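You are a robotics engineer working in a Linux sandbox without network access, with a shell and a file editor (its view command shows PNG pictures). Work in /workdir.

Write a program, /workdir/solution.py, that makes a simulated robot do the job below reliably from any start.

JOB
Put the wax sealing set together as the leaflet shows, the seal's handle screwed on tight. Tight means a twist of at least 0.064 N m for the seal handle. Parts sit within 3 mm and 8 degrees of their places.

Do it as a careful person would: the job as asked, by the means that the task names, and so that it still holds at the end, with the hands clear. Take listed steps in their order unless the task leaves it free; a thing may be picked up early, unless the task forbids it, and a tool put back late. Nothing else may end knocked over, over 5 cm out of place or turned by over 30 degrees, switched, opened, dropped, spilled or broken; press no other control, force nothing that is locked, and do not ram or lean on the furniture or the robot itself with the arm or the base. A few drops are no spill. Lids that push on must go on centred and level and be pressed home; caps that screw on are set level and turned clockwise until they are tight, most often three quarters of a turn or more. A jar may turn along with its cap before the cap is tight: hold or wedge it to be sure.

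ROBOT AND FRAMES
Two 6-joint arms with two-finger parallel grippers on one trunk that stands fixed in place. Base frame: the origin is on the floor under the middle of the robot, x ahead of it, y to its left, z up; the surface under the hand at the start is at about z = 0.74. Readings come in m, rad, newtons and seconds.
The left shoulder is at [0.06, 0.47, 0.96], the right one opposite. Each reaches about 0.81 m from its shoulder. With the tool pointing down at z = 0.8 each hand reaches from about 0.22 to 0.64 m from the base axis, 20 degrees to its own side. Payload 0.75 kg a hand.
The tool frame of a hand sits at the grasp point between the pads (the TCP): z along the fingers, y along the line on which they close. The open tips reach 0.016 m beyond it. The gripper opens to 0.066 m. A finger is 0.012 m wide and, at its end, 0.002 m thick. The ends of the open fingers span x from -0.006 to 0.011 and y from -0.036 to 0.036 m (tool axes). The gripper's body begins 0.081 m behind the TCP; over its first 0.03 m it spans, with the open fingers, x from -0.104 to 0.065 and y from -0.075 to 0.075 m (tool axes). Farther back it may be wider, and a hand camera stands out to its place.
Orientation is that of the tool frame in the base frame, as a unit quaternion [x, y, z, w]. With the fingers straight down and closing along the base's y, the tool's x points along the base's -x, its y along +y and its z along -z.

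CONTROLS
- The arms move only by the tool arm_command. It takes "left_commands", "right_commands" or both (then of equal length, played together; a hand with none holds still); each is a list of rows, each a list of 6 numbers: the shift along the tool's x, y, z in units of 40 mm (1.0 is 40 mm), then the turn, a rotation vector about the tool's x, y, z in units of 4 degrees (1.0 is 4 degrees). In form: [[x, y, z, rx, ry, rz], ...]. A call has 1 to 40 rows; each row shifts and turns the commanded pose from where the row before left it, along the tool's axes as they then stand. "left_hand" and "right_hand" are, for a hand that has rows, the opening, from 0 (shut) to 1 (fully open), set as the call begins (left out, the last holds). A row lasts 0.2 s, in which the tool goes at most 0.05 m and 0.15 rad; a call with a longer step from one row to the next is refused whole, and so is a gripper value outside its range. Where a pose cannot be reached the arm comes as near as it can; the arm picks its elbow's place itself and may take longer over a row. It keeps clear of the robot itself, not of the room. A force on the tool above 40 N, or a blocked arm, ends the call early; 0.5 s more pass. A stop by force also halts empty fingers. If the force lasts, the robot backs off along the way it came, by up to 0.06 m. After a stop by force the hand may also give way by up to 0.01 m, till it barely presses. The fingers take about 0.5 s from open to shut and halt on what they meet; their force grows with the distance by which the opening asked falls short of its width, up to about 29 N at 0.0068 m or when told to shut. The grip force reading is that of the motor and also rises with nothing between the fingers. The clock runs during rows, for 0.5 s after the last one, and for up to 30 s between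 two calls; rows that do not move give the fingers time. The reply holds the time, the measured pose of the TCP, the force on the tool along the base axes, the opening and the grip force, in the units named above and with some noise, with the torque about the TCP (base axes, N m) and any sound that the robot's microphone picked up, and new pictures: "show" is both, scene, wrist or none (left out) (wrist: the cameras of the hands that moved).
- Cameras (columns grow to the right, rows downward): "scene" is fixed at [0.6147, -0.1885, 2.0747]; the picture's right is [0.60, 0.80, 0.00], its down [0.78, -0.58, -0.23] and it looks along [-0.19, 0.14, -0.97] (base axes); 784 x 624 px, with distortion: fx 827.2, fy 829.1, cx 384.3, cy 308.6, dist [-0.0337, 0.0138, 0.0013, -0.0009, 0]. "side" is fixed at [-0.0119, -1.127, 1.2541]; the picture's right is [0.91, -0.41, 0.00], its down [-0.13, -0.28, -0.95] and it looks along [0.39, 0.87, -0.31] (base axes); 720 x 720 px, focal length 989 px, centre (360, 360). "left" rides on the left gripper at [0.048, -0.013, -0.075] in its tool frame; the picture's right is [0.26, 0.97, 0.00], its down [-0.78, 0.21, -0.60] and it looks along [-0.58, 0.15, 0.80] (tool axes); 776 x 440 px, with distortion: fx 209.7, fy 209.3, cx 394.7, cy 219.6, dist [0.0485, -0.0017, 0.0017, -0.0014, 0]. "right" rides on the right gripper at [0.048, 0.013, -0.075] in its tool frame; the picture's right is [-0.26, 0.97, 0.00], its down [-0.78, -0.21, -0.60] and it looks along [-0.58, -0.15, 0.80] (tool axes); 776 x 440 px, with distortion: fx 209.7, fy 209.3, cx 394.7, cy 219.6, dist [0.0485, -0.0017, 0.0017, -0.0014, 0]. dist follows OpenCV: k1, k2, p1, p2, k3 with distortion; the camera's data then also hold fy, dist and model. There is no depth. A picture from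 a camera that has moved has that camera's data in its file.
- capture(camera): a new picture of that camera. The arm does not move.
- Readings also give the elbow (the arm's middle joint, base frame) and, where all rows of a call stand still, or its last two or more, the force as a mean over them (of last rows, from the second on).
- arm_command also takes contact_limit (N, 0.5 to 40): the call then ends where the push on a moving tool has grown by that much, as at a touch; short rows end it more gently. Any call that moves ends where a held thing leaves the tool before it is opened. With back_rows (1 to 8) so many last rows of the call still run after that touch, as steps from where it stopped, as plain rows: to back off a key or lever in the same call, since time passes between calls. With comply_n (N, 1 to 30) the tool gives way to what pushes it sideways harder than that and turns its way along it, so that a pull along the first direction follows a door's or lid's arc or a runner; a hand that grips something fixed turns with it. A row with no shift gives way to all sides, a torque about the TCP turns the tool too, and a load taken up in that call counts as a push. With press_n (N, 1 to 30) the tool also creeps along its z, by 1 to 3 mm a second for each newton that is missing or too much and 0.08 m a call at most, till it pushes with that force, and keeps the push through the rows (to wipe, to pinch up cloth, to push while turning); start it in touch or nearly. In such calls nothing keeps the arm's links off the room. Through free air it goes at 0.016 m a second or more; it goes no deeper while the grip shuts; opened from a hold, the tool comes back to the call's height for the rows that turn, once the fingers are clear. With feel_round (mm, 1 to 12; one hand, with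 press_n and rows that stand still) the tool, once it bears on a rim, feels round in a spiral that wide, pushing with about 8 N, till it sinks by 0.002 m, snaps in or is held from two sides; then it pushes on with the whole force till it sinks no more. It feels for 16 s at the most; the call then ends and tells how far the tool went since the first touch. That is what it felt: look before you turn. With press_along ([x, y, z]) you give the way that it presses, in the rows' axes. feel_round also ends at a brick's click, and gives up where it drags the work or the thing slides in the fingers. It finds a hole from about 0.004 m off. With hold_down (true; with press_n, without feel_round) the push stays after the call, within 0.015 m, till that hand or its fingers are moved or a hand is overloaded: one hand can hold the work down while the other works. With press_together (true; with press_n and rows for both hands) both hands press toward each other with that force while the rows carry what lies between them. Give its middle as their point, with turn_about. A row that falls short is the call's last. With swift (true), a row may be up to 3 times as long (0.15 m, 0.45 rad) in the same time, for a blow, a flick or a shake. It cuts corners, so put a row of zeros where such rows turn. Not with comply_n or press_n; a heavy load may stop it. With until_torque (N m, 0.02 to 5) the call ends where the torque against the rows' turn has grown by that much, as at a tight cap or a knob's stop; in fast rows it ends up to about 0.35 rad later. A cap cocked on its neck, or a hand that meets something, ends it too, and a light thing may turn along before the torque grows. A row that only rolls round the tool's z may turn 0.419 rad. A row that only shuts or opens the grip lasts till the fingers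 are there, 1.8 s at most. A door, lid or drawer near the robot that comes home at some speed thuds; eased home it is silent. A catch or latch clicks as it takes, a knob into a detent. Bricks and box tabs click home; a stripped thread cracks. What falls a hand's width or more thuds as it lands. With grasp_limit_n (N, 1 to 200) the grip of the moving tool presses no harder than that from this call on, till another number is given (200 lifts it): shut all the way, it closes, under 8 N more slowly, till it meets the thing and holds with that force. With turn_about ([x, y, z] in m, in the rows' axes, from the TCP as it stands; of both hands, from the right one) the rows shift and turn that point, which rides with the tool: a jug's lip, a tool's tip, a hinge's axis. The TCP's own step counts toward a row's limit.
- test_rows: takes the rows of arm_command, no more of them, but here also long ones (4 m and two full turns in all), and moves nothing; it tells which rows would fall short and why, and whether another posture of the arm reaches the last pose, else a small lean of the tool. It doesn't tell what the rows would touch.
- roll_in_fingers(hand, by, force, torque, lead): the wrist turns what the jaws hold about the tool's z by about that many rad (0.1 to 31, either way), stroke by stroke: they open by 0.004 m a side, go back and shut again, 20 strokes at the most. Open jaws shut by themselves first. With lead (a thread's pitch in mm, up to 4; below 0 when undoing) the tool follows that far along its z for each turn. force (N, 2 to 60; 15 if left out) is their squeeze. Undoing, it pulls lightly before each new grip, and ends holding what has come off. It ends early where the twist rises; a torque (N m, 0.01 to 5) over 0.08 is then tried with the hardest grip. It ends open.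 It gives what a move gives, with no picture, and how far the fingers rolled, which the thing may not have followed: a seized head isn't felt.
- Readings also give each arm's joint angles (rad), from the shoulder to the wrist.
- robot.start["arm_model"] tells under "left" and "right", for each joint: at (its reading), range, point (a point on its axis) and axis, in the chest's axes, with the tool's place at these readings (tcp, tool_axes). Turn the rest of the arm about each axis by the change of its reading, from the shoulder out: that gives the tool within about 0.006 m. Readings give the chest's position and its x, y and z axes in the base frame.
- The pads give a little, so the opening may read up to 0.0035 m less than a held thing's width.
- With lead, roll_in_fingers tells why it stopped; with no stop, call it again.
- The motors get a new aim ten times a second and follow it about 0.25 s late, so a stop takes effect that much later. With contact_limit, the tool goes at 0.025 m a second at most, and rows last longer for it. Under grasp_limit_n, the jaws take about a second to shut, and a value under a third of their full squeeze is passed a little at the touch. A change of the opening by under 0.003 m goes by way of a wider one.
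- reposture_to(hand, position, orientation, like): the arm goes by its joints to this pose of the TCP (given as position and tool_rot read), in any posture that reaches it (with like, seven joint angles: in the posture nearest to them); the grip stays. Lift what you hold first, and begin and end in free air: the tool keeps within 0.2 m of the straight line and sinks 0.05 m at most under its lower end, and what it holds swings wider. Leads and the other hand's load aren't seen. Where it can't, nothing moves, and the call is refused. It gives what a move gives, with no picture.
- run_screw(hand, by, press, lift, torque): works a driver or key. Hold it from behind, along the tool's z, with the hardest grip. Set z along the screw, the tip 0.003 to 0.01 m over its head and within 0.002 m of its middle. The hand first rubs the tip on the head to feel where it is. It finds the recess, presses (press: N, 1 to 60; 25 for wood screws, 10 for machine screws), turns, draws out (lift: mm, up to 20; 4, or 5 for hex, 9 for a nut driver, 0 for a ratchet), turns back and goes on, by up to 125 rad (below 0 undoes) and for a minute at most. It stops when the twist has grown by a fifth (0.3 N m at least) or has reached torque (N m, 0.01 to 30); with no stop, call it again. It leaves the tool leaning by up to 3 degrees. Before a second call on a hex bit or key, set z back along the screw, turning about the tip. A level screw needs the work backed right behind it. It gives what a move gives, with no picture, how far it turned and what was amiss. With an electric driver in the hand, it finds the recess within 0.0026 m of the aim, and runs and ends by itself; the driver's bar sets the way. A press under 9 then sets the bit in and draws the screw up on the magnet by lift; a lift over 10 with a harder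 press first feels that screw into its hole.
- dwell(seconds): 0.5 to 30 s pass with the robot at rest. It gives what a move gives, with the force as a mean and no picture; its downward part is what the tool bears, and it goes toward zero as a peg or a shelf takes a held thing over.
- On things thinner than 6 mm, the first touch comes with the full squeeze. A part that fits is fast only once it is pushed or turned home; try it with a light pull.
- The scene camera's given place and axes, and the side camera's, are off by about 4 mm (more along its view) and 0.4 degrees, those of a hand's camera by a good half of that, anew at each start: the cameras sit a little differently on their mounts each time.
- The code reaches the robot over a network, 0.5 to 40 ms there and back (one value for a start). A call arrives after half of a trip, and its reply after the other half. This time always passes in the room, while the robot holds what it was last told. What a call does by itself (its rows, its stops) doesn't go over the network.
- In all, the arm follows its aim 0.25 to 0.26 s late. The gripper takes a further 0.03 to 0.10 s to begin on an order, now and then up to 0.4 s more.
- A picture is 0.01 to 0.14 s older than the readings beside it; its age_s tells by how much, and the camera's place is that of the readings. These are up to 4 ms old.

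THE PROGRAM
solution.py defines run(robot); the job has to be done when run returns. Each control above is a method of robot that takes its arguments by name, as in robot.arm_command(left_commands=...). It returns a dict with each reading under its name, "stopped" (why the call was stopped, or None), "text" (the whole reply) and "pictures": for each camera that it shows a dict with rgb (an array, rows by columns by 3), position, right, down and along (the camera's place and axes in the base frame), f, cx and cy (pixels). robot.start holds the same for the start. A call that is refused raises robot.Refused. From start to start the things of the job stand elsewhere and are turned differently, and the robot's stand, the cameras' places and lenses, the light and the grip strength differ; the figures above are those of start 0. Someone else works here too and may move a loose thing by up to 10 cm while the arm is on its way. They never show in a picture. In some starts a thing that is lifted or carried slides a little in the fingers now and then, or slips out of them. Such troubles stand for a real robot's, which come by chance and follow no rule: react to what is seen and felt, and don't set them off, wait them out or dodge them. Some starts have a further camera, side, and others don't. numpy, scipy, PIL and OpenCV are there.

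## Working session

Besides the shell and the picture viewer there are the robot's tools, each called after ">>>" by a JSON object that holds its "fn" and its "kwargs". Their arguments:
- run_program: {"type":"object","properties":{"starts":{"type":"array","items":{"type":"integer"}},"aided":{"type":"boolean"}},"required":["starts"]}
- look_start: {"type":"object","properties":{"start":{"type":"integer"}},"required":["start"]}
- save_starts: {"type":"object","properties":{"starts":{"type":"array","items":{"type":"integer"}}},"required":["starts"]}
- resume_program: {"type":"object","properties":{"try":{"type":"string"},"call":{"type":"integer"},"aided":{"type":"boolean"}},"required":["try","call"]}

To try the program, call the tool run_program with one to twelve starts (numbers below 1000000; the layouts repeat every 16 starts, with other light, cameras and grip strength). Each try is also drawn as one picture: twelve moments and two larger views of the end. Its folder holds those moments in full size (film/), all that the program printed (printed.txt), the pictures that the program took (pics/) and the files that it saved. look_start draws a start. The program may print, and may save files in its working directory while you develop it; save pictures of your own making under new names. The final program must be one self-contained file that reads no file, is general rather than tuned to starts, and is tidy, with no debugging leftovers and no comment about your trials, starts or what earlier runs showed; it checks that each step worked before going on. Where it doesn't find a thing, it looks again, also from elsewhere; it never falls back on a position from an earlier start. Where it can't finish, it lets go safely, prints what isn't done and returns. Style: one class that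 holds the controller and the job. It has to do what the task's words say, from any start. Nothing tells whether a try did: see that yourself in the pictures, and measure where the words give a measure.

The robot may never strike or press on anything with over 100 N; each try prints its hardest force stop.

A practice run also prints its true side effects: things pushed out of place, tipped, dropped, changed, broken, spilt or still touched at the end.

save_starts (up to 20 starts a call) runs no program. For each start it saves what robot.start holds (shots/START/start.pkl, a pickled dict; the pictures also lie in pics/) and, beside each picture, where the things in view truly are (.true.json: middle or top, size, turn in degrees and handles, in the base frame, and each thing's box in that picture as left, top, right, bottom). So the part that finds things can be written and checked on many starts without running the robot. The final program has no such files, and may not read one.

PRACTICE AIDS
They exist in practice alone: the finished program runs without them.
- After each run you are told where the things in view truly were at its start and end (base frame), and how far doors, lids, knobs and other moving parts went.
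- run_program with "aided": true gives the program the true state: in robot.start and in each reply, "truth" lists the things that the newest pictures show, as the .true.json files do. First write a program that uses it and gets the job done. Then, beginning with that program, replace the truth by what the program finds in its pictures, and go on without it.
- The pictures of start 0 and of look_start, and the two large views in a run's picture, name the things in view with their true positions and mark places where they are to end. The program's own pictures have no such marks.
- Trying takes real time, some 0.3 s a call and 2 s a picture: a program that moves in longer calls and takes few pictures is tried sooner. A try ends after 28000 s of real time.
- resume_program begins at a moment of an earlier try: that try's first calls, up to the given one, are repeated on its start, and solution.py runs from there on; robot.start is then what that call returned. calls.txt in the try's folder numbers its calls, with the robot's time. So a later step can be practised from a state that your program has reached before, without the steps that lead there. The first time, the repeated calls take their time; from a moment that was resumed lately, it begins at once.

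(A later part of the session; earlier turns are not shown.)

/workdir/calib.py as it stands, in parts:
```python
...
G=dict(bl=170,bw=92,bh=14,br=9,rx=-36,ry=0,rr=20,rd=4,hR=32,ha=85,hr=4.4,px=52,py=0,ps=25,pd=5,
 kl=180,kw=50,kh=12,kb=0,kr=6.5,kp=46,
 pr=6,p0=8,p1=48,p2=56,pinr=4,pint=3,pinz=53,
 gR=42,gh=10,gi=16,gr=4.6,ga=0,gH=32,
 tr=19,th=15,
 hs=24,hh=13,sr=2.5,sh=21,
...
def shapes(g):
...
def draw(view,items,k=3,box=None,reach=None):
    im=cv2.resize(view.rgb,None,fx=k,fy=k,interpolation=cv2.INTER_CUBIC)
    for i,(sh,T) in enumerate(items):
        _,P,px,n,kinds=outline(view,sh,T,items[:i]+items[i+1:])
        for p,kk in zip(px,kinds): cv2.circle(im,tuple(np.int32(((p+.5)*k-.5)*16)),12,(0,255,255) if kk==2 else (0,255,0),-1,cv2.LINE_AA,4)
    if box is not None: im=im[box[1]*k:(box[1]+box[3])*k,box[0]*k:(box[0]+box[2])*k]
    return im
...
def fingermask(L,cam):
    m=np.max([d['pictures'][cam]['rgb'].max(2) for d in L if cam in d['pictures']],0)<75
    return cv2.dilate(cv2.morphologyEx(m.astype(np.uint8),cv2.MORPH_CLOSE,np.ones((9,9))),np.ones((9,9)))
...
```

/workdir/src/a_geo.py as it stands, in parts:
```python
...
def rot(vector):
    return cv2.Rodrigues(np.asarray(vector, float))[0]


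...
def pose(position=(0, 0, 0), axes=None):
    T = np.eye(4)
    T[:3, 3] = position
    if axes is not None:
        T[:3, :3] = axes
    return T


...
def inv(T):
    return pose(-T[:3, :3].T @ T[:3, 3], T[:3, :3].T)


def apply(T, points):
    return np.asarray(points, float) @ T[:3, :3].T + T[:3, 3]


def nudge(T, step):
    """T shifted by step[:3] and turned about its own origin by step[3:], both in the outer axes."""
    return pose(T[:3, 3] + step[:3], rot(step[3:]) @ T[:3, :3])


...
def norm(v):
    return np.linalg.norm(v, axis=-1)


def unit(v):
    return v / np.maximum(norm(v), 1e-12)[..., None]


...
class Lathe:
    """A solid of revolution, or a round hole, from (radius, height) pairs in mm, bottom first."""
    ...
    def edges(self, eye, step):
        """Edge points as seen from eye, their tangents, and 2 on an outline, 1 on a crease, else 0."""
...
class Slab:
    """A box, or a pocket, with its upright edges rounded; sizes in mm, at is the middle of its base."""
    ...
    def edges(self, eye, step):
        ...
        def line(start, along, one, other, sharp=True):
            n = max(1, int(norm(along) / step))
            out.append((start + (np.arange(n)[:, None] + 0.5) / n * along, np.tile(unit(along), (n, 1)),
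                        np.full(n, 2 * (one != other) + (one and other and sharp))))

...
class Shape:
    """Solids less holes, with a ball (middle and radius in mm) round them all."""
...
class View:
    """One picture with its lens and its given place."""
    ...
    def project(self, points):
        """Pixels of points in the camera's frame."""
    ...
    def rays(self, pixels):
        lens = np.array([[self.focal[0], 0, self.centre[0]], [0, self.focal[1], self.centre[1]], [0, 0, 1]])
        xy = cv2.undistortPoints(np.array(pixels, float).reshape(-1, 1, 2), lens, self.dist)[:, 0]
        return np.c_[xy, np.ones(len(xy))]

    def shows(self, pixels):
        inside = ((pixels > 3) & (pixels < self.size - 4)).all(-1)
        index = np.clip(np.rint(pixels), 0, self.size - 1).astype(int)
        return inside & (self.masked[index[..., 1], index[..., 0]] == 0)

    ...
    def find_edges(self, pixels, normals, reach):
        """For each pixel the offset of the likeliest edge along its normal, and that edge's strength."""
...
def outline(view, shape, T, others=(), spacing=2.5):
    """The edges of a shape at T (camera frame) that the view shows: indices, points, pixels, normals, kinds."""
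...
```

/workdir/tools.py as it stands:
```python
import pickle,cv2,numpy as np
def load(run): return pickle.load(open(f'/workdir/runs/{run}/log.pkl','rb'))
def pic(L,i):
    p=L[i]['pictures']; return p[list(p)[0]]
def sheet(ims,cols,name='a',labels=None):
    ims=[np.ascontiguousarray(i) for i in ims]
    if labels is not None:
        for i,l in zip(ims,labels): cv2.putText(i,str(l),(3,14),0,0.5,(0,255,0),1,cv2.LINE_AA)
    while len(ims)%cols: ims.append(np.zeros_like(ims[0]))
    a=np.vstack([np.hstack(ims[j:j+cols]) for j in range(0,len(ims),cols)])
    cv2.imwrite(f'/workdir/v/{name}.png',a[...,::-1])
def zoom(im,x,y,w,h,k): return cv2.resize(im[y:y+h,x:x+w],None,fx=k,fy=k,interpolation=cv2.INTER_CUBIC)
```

```bash
cd /workdir; export OMP_NUM_THREADS=1; python -c "
import pickle,numpy as np
print({k:round(float(v),2) for k,v in pickle.load(open('v/G.pkl','rb')).items()})
from tools import *
L=load('003_start0')
for t in L[0]['truth']: print(t)
for i,d in enumerate(L):
    if d['pictures']: print(i,d['tag'],list(d['pictures']),end='; ')
"; cat ba.py
```

```text
{'bl': 170.0, 'bw': 92.0, 'bh': 14.0, 'br': 10.35, 'rx': -36.04, 'ry': 0.0, 'rr': 19.59, 'rd': 2.59, 'hR': 31.06, 'ha': 90.0, 'hr': 3.97, 'px': 54.03, 'py': 0.0, 'ps': 25.04, 'pd': 3.53, 'kl': 180.0, 'kw': 50.0, 'kh': 11.6, 'kb': 0.0, 'kr': 5.99, 'kp': 46.0, 'pr': 6.0, 'p0': 7.14, 'p1': 48.96, 'p2': 56.0, 'pinr': 3.87, 'pint': 2.92, 'pinz': 54.2, 'gR': 42.0, 'gh': 9.44, 'gi': 17.06, 'gr': 4.38, 'ga': 90.0, 'gH': 31.05, 'tr': 18.49, 'th': 15.03, 'hs': 23.66, 'hh': 12.01, 'sr': 1.88, 'sh': 20.58, 'f_r': 7.01, 'f_z': 13.32, 'n_r': 6.27, 'n_z': 23.48, 'a_r': 11.6, 'a_z': 41.2, 'b_r': 11.84, 'b_z': 56.7, 'c_r': 8.92, 'c_z': 63.55, 'sR': 20.91, 'sz': 14.11, 'st': -0.25, 'si': 14.23, 'sb': 10.29, 'so': 14.91, 'nw':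 5.9, 'nx': 45.84, 'hx0': 45.42, 'hx1': 51.56, 'hx2': 101.24, 'hr0': 3.26, 'hr1': 5.24, 'hr2': 5.24, 'hz': 13.49, 'hp': 0.0}
{'name': 'sealing set board', 'centre': [0.515, 0.005, 0.747], 'size': [0.17, 0.092, 0.014], 'yaw': -78.0, 'tilt': 0, 'foot_top_z': [0.74, 0.754]}
{'name': 'tealight', 'centre': [0.521, 0.21, 0.747], 'size': [0.038, 0.038, 0.015], 'yaw': 20.0, 'tilt': 0, 'foot_top_z': [0.74, 0.755]}
{'name': 'stove pillar', 'centre': [0.377, 0.136, 0.773], 'size': [0.012, 0.012, 0.056], 'yaw': -79.0, 'tilt': 0, 'foot_top_z': [0.745, 0.801]}
{'name': 'stove pillar', 'centre': [0.386, 0.091, 0.773], 'size': [0.012, 0.012, 0.056], 'yaw': -79.0, 'tilt': 0, 'foot_top_z': [0.745, 0.801]}
{'name': 'stove pillar', 'centre': [0.395, 0.046, 0.773], 'size': [0.012, 0.012, 0.056], 'yaw': -79.0, 'tilt': 0, 'foot_top_z': [0.745, 0.801]}
{'name': 'stove ring', 'centre': [0.514, -0.255, 0.745], 'size': [0.084, 0.084, 0.01], 'yaw': 140.0, 'tilt': 0, 'foot_top_z': [0.74, 0.75]}
{'name': 'melting spoon', 'centre': [0.347, -0.108, 0.748], 'size': [0.121, 0.04, 0.023], 'yaw': -88.0, 'tilt': 7, 'foot_top_z': [0.729, 0.766]}
{'name': 'square seal head', 'centre': [0.457, -0.146, 0.75], 'size': [0.024, 0.024, 0.021], 'yaw': -77.0, 'tilt': 0, 'foot_top_z': [0.74, 0.761]}
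{'name': 'seal handle', 'centre': [0.512, -0.135, 0.773], 'size': [0.024, 0.024, 0.066], 'yaw': -162.0, 'tilt': 0, 'foot_top_z': [0.74, 0.806]}
{'name': 'pillar rack', 'centre': [0.39, 0.068, 0.746], 'size': [0.18, 0.05, 0.012], 'yaw': -79.0, 'tilt': 0, 'foot_top_z': [0.74, 0.752]}
{'name': 'letter-m type block', 'centre': [0.426, 0.33, 0.752], 'size': [0.031, 0.03, 0.023], 'yaw': -87.0, 'tilt': 0, 'foot_top_z': [0.74, 0.763]}
{'name': 'maple washi roll', 'centre': [0.306, -0.454, 0.755], 'size': [0.042, 0.042, 0.03], 'yaw': -90.0, 'tilt': 0, 'foot_top_z': [0.74, 0.77]}
{'name': 'daisy washi roll', 'centre': [0.379, -0.454, 0.747], 'size': [0.042, 0.042, 0.015], 'yaw': -90.0, 'tilt': 0, 'foot_top_z': [0.74, 0.755]}
{'name': 'starry washi roll', 'centre': [0.452, -0.454, 0.747], 'size': [0.042, 0.042, 0.015], 'yaw': -90.0, 'tilt': 0, 'foot_top_z': [0.74, 0.755]}
{'name': 'letter-u type block', 'centre': [0.511, 0.335, 0.752], 'size': [0.023, 0.03, 0.023], 'yaw': -94.0, 'tilt': 0, 'foot_top_z': [0.74, 0.763]}
{'name': 'letter-t type block', 'centre': [0.411, 0.41, 0.752], 'size': [0.021, 0.03, 0.023], 'yaw': -85.0, 'tilt': 0, 'foot_top_z': [0.74, 0.763]}
0 start ['scene', 'right', 'left', 'side']; 4  ['left']; 6  ['left']; 7  ['left']; 8  ['left']; 9  ['left']; 10  ['side']; 11  ['scene']; 15 lat ['left']; 23 lat ['left']; 36  ['left']; 37  ['left']; 38  ['left']; 41  ['scene']; 42  ['right']; 43  ['right']; 44  ['right']; 45  ['right']; 46  ['right']; 48  ['right']; 49  ['right']; 50  ['right']; 52  ['right']; 53  ['right']; 54  ['side']; 56  ['right']; 57  ['right']; from calib import *
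import sys,os
from scipy.sparse import lil_matrix
G.update(px=55,hR=31,ha=90,ga=90,gH=31,gr=4.7,kr=6.4,hr=4.2,sz=12,hz=12,hx0=45,hx1=52,nx=45)
if os.path.exists('v/G.pkl'): G.update(pickle.load(open('v/G.pkl','rb')))
runs=['003_start0','004_start0','004_start7','004_start10']
if os.path.exists('v/ba.pkl'): Ws,cams=pickle.load(open('v/ba.pkl','rb'))
else: Ws,cams={}, {}
views={}
for r in runs:
    L=load(r); s=r.split('_')[1]; Ws.setdefault(s,world(L[0]['truth'])); S=shapes(G); items=[(S[n],T) for n,T in Ws[s]]
    Lo=[d for d in L if d['tag'] not in('fing','fing2')]
    masks={c:fingermask(Lo,c) for c in('left','right')}
    for i,d in enumerate(L):
        for c in('left','right'):
            if c in d['pictures'] and i>0 and d['tag'] not in('fing','fing2') and not(r==runs[0] and i in(56,57)):
                v=View(d['pictures'][c]); v.masked=masks[c]; views[r,i]=v
                if (r,i) not in cams:
                    prev=[(k,cams[k]) for k in cams if k[0]==r and cams[k][0]==c and cams[k][2]>.7]
                    C=coarse(v,v.given,items) if not prev else nudge(v.given,np.median([gap(views[k].given,w[1]) for k,w in prev],0))
                    C,q,n=fitcam(v,C,items); cams[r,i]=[c,C,q,n]
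    del L,Lo
print(len(cams),np.sort([round(c[2],2) for c in cams.values()])[:30])
fixed={'bl','bw','bh','ry','py','ha','ga','kl','kw','kb','kp','p2','gR','hp'}
if len(sys.argv)>2: fixed-=set(sys.argv[2].split(','))
free=[k for k in G if k not in fixed]
for reach in eval(sys.argv[1]):
    S=shapes(G); SP=[shapes({**G,k:G[k]+1e-4}) for k in free]
    keys=[k for k in cams if cams[k][2]>.55]; io={}; n=len(free)
    for s in Ws:
        for j in range(len(Ws[s])): io[s,j]=n; n+=6
    ic={k:n+6*i for i,k in enumerate(keys)}; n+=6*len(keys)
    H=np.zeros((n,n)); b=np.zeros(n); stat={}
    rel={name:[j for j,k in enumerate(free) if any(np.abs(a-c).max()>0 if a.shape==c.shape else True for a,c in [(S[name].edges(np.array([.05,.03,.1]),.002)[0],SP[j][name].edges(np.array([.05,.03,.1]),.002)[0])])] for name in S}
    for k in keys:
        v=views[k]; C=cams[k][1]; s=k[0].split('_')[1]; loc=[(S[nm],inv(C)@T) for nm,T in Ws[s]]; good=tot=0
        for j,(nm,T) in enumerate(Ws[s]):
            (keep,step),P,px,N,kd=outline(v,*loc[j],loc[:j]+loc[j+1:])
            if len(P)<5: continue
            o,st=v.find_edges(px,N,reach); w=(st>.25)/(1+(o/(reach/5))**2)**2
            good+=(np.abs(o)<.7).sum(); tot+=len(o)
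            a=stat.setdefault(nm,[]); a+=list(o[st>.25])
            f=lambda C,T,P:((v.project(apply(inv(C)@T,P))-px)*N).sum(1)
            E=np.eye(6)*1e-6; J=[f(nudge(C,e),T,P)/1e-6 for e in E]+[f(C,nudge(T,e),P)/1e-6 for e in E]; idx=list(range(ic[k],ic[k]+6))+list(range(io[s,j],io[s,j]+6))
            eye=inv(loc[j][1])[:3,3]; n0=len(S[nm].edges(eye,step)[0])
            for g in rel[nm]:
                Q=SP[g][nm].edges(eye,step)[0]
                if len(Q)==n0: J.append(f(C,T,Q[keep])/1e-4); idx.append(g)
            J=np.array(J).T; H[np.ix_(idx,idx)]+=J.T@(J*w[:,None]); b[idx]+=J.T@(w*o)
        cams[k][2]=good/tot
        H[ic[k]:ic[k]+6,ic[k]:ic[k]+6]+=np.diag([1e4]*3+[1e3]*3)
    for g in range(len(free)): H[g,g]+=3
    for r in runs[1:]:
        s=r.split('_')[1]; W0=world(pickle.load(open(f'shots/{s[5:]}/start.pkl','rb')).get('truth') or __import__('json').load(open(f'shots/{s[5:]}/pics/000_scene.true.json'))['things'])
        for j,(nm,T) in enumerate(Ws[s]):
            T0=min([U for m,U in W0 if m==nm] or [T],key=lambda U:norm(U[:3,3]-T[:3,3]))
            sg=np.array([3e-4,3e-4,2e-6,2e-5,2e-5,.01])
            if nm=='pillar': sg[2]=3e-4
            if nm=='spoon': sg=np.array([.003,.003,1e-4,.01,.01,.02])
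            sl=slice(io[s,j],io[s,j]+6); H[sl,sl]+=np.diag(1/sg**2); b[sl]+=gap(T,T0)/sg**2
    x=np.linalg.solve(H,b)
    for g,k in enumerate(free): G[k]+=float(np.clip(x[g],-1.5,1.5))
    for (s,j),i in io.items(): Ws[s][j][1]=nudge(Ws[s][j][1],x[i:i+6])
    for k,i in ic.items(): cams[k][1]=nudge(cams[k][1],x[i:i+6])
    print(reach,len(keys),{k:round(float(np.mean(np.abs(a)<.5)),2) for k,a in stat.items()})
print({k:round(v,2) for k,v in G.items()})
for s in Ws: print(s,[(n,round(T[2,3],4),round(np.degrees(tilt_of(T)),1)) for n,T in Ws[s] if n in('spoon','pillar')])
pickle.dump(G,open('v/G.pkl','wb')); pickle.dump((Ws,cams),open('v/ba.pkl','wb'))
S=shapes(G); ims=[]
for i,box in((7,(350,0,130,130)),(46,(380,205,130,130)),(46,(340,110,130,130)),(44,(370,50,130,130)),(44,(260,70,130,130)),(7,(110,80,130,130)),(50,(320,90,130,130)),(36,(350,0,130,130)),(53,(330,80,130,130))):
    C=cams[runs[0],i][1]; ims.append(draw(views[runs[0],i],[(S[n],inv(C)@T) for n,T in Ws['start0']],4,box))
sheet(ims,3)
```

View /workdir/start0/pics/000_scene.png

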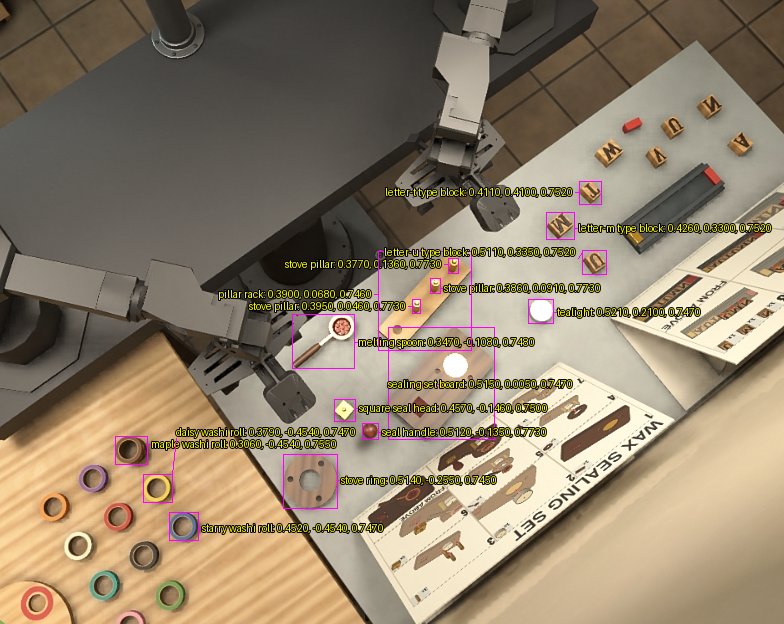

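View /workdir/start0/pics/000_side.png

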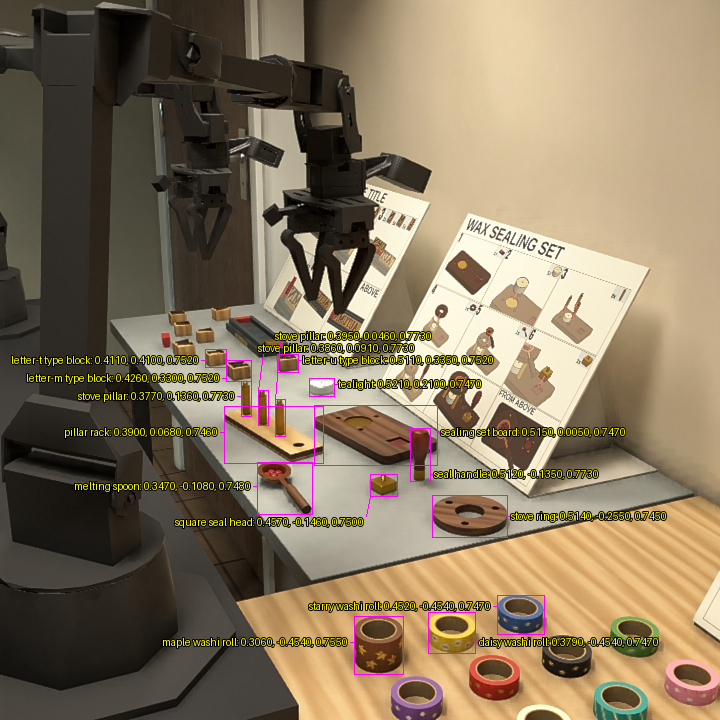

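```bash
cd /workdir; export OMP_NUM_THREADS=1; cat > s1.py <<'E'
from calib import *
G.update(pickle.load(open('v/G.pkl','rb')))
Ws,cams=pickle.load(open('v/ba.pkl','rb'))
Ls={r:load(r) for r in ['003_start0','004_start0','004_start7','004_start10']}
c=[]
for (r,i),(h,C,q,n) in cams.items():
    T=[T for n,T in Ws[r.split('_')[1]] if n=='spoon'][0]
    v=View(Ls[r][i]['pictures'][h]); P=apply(inv(C)@T,[0.005,0,.01]); px=v.project(P)
    if P[2]>0 and v.shows(px) and px[1]<300: c.append((norm(P),r,i,h,px,np.degrees(np.arcsin((C[2,3]-T[2,3])/norm(P)))))
c.sort(key=lambda a:a[0])
ims=[];lab=[]
for d,r,i,h,px,el in c[:20]:
    im=cv2.getRectSubPix(Ls[r][i]['pictures'][h]['rgb'],(90,90),tuple(map(float,px))); ims.append(cv2.resize(im,None,fx=3.4,fy=3.4,interpolation=cv2.INTER_CUBIC)[::-1,::-1]); lab.append(f'{r[2:]} {i} d{d:.2f} el{el:.0f}')
sheet(ims,5,'a',lab)
L=Ls['003_start0']
sheet([pic(L,i)['rgb'][::-1,::-1] for i in (52,53,56,57)],2,'b')
E
python s1.py
```

```text
/workdir/s1.py:9: RuntimeWarning: invalid value encountered in arcsin
  if P[2]>0 and v.shows(px) and px[1]<300: c.append((norm(P),r,i,h,px,np.degrees(np.arcsin((C[2,3]-T[2,3])/norm(P)))))
```

View /workdir/v/a.png

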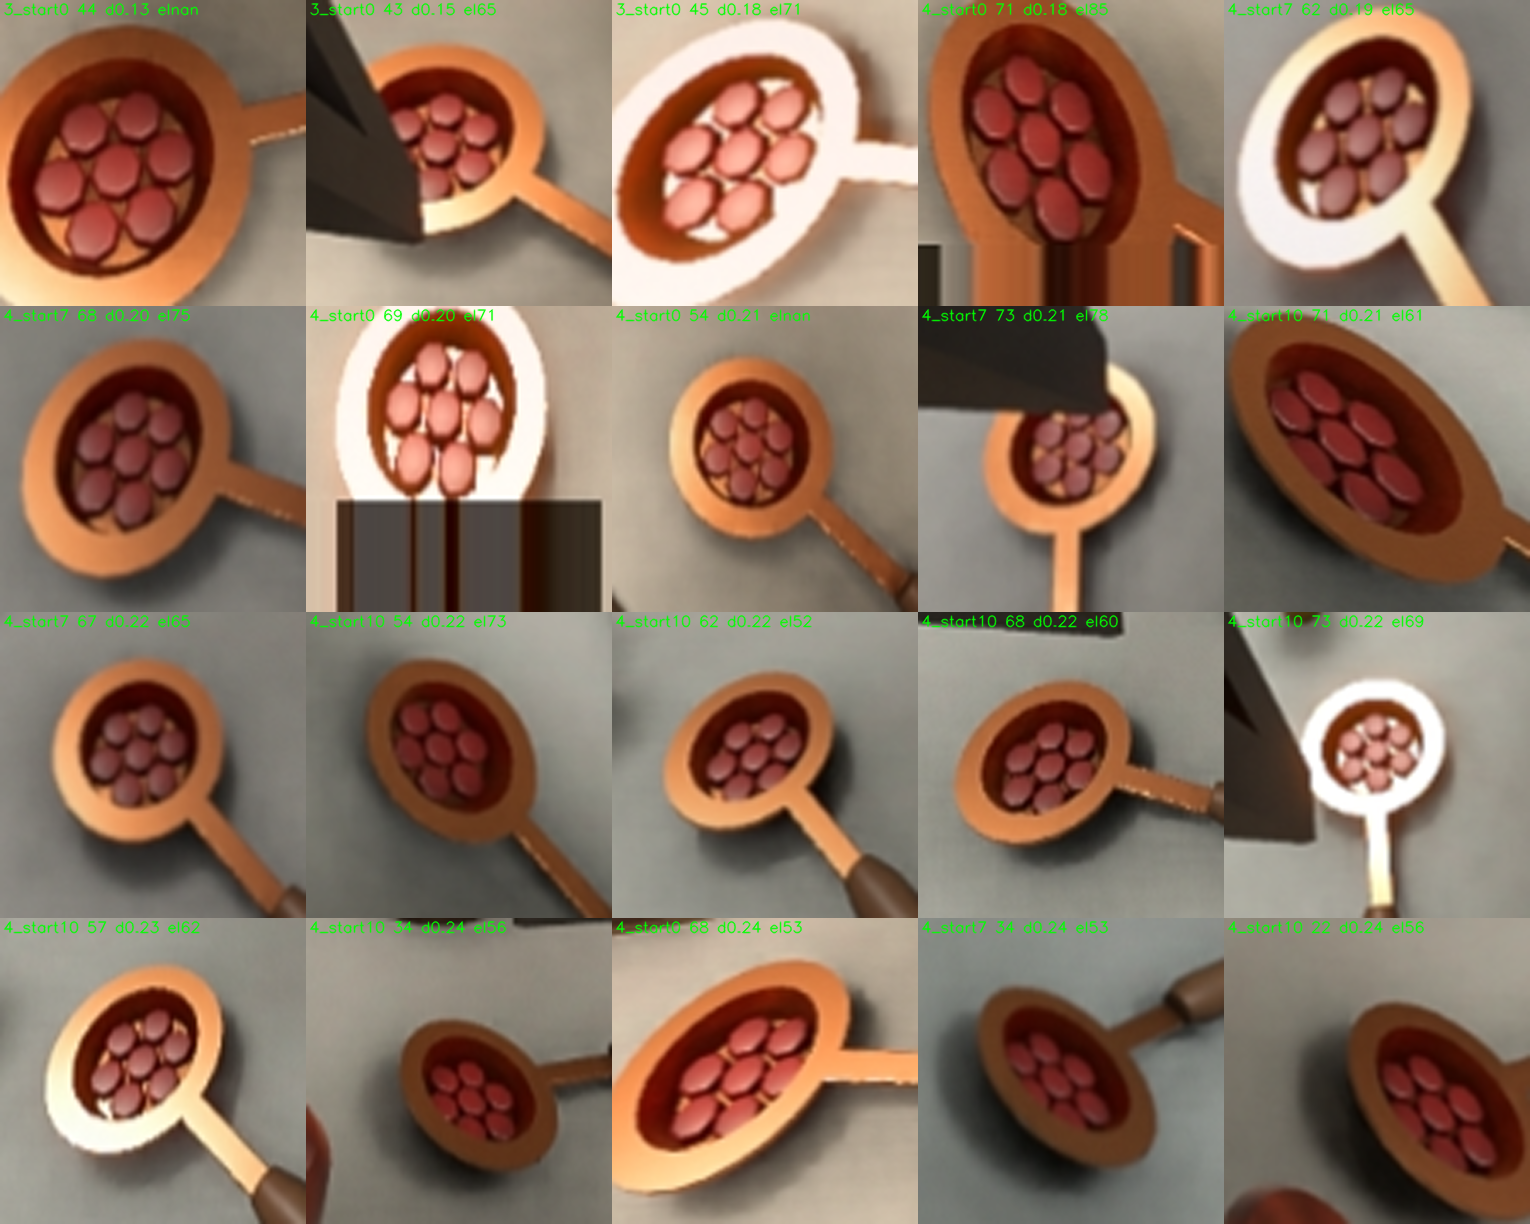

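View /workdir/v/b.png

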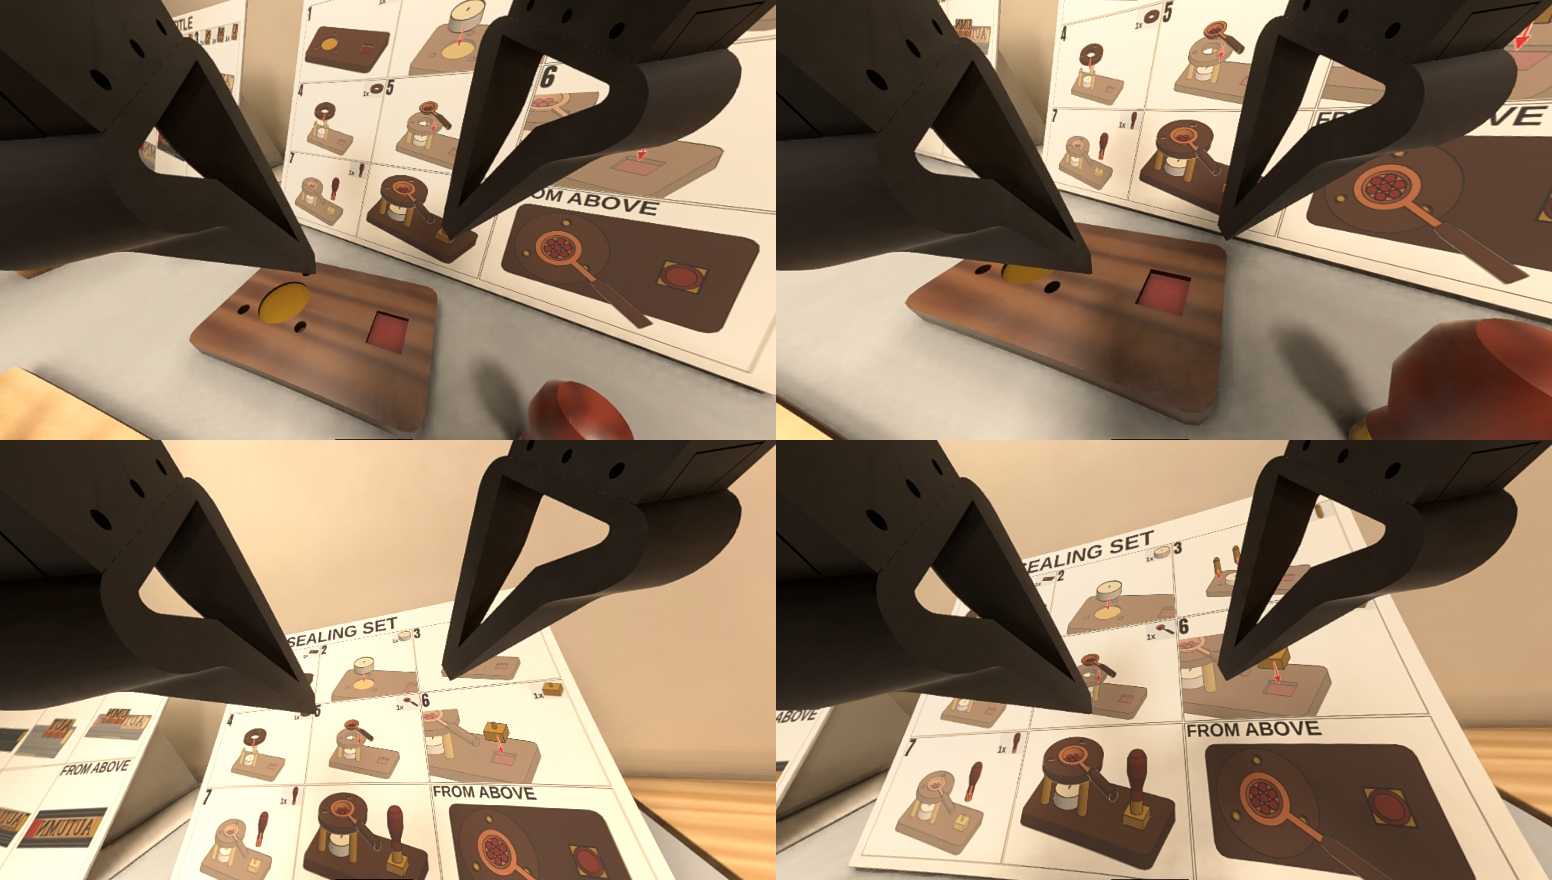

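```bash
cd /workdir; export OMP_NUM_THREADS=1; cat > s2.py <<'E'
from calib import *
L=load('003_start0'); v=View(pic(L,52))
# approximate edge points in flipped picture
fl=lambda p:np.array([775,439])-np.array(p,float)
E=[[(535,207),(735,235)],[(755,258),(728,318)],[(695,328),(515,271)],[(502,255),(510,215)]]
lines=[]
for a,b in E:
    P=fl(a)+np.linspace(0,1,30)[:,None]*(fl(b)-fl(a)); N=np.tile(unit(fl(b)-fl(a))[::-1]*[1,-1],(30,1))
    o,s=v.find_edges(P,N,5); U=v.rays((P+N*o[:,None])[s>1.5])[:,:2]
    l=cv2.fitLine(np.float32(U),cv2.DIST_HUBER,0.002,1e-4,1e-4).ravel(); lines.append(np.cross([l[2],l[3],1],[l[2]+l[0],l[3]+l[1],1]))
C=np.array([np.cross(lines[i-1],lines[i]) for i in range(4)]); C=C[:,:2]/C[:,2:]
H=cv2.getPerspectiveTransform(np.float32([(-85,46),(85,46),(85,-46),(-85,-46)]),np.float32(C))
k=5; X,Y=np.meshgrid(np.arange(-95,95,1/k),np.arange(55,-75,-1/k)); Q=np.stack([X,Y,np.ones_like(X)],-1)@H.T; Q/=Q[...,2:]
im=cv2.remap(v.rgb,np.float32(v.project(Q)),None,cv2.INTER_CUBIC)
p=lambda x,y:(int((x+95)*k),int((55-y)*k))
for a in(-25,-30,-35,-40): cv2.line(im,p(-36+60*np.cos(np.radians(a)),60*np.sin(np.radians(a))),p(-36+115*np.cos(np.radians(a)),115*np.sin(np.radians(a))),(0,255,0))
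cv2.circle(im,p(-36,0),20*k,(0,255,0))
sheet([im],1)
E
python s2.py
```

```text
(no output)
```

View /workdir/v/a.png

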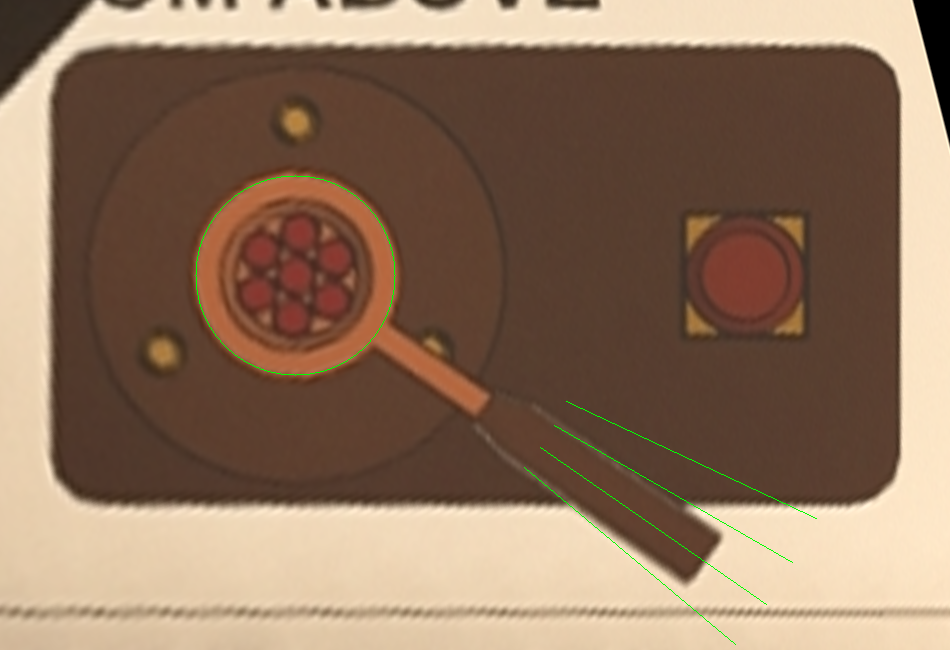

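```bash
cd /workdir; export OMP_NUM_THREADS=1; cat > s3.py <<'E'
from calib import *
G.update(pickle.load(open('v/G.pkl','rb'))); S=shapes(G)
Ws,cams=pickle.load(open('v/ba.pkl','rb'))
g=dict(R=20.3,si=15,nw=6,x0=45,r0=3.5,x1=54,r1=5.4,x2=101,r2=5.3,hz=-.7,ht=1.4)
def sp(g):
    g=type('G',(),g)
    return Shape([Lathe([(g.R,-g.ht),(g.R,0)]),Lathe([(g.si,-9),(g.si,0)],hole=True),Slab((g.x0-19,g.nw,g.ht),at=((g.x0+19)/2,0,-g.ht)),Lathe([(g.r0,0),(g.r1,g.x1-g.x0),(g.r2,g.x2-g.x0)],at=(g.x0,0,g.hz),axes=rot((0,np.pi/2,0)))],(40,0,0),63)
V=[]; Ts={}
for r in ['003_start0','004_start0','004_start7','004_start10']:
    L=load(r); s=r.split('_')[1]; masks={c:fingermask([d for d in L if d['tag'] not in('fing','fing2')],c) for c in('left','right')}
    T=[T for n,T in Ws[s] if n=='spoon'][0]@pose((0,0,.014)); Ts[s]=T
    for (rr,i),(h,C,q,n) in cams.items():
        if rr==r and q>.7 and norm(C[:3,3]-T[:3,3])<.3:
            v=View(L[i]['pictures'][h]); v.masked=masks[h]; V.append((s,v,C))
K=list(g)
for reach in(4,3,3,2,2,2,1.5):
    n=len(K)+18; H=np.eye(n)*1; b=np.zeros(n); sh=sp(g); SP=[sp({**g,k:g[k]+1e-4}) for k in K]; st_=[]
    for s,v,C in V:
        T=Ts[s]; (keep,step),P,px,N,kd=outline(v,sh,inv(C)@T,[(S[n],inv(C)@U) for n,U in Ws[s] if n in('handle','pillar')])
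        if len(P)<10: continue
        o,st=v.find_edges(px,N,reach); w=(st>.25)/(1+(o/(reach/5))**2)**2*(P[:,2]>-.0085); st_+=list(o[(st>.25)&(P[:,2]>-.0085)])
        f=lambda T,P:((v.project(apply(inv(C)@T,P))-px)*N).sum(1); eye=(inv(T)@C)[:3,3]
        J=[f(T,q.edges(eye,step)[0][keep])/1e-4 for q in SP]+[f(nudge(T,e),P)/1e-6 for e in np.eye(6)*1e-6]; i=len(K)+6*list(Ts).index(s); idx=list(range(len(K)))+list(range(i,i+6))
        J=np.array(J).T; H[np.ix_(idx,idx)]+=J.T@(J*w[:,None]); b[idx]+=J.T@(w*o)
    x=np.linalg.solve(H,b)
    for j,k in enumerate(K): g[k]+=float(np.clip(x[j],-1,1))
    for j,s in enumerate(Ts): Ts[s]=nudge(Ts[s],x[len(K)+6*j:][:6])
    print(np.mean(np.abs(st_)<.5).round(2),{k:round(v,2) for k,v in g.items()})
for s,T in Ts.items(): print(s,T[:3,3].round(4),np.degrees(Rotation.from_matrix(T[:3,:3]).as_euler('ZYX')))
V.sort(key=lambda a:norm(a[2][:3,3]-Ts[a[0]][:3,3])); ims=[]
for s,v,C in V:
    P=apply(inv(C)@Ts[s],[.04,0,0]); px=v.project(P)
    if v.shows(px) and 60<px[1]<380 and 80<px[0]<690 and len(ims)<6: ims.append(draw(v,[(sp(g),inv(C)@Ts[s])],3,(int(px[0])-80,int(px[1])-60,160,120)))
sheet(ims,3)
E
python s3.py
```

```text
0.39 {'R': 20.74, 'si': 15.01, 'nw': 5.83, 'x0': 44.98, 'r0': 3.34, 'x1': 53.7, 'r1': 5.53, 'x2': 100.9, 'r2': 5.47, 'hz': -0.48, 'ht': 1.16}
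0.68 {'R': 20.86, 'si': 15.01, 'nw': 5.78, 'x0': 44.95, 'r0': 3.26, 'x1': 53.4, 'r1': 5.61, 'x2': 100.7, 'r2': 5.63, 'hz': -0.1, 'ht': 0.95}
0.75 {'R': 20.91, 'si': 15.02, 'nw': 5.78, 'x0': 44.96, 'r0': 3.2, 'x1': 53.24, 'r1': 5.73, 'x2': 100.49, 'r2': 5.76, 'hz': 0.46, 'ht': 0.77}
0.82 {'R': 20.92, 'si': 15.02, 'nw': 5.79, 'x0': 44.99, 'r0': 3.22, 'x1': 53.23, 'r1': 5.8, 'x2': 100.39, 'r2': 5.8, 'hz': 0.83, 'ht': 0.6}
0.85 {'R': 20.93, 'si': 15.02, 'nw': 5.8, 'x0': 45.08, 'r0': 3.29, 'x1': 53.35, 'r1': 5.85, 'x2': 100.3, 'r2': 5.82, 'hz': 1.14, 'ht': 0.48}
0.87 {'R': 20.94, 'si': 15.02, 'nw': 5.81, 'x0': 45.17, 'r0': 3.38, 'x1': 53.48, 'r1': 5.87, 'x2': 100.24, 'r2': 5.83, 'hz': 1.34, 'ht': 0.37}
0.87 {'R': 20.94, 'si': 15.02, 'nw': 5.82, 'x0': 45.24, 'r0': 3.45, 'x1': 53.56, 'r1': 5.88, 'x2': 100.2, 'r2': 5.83, 'hz': 1.46, 'ht': 0.31}
start0 [ 0.346 -0.069  0.755] [-87.649   6.601  -1.652]
start7 [ 0.355 -0.163  0.755] [-95.573   6.4    -1.09 ]
start10 [ 0.393 -0.127  0.755] [-103.035    6.523   -1.454]
```

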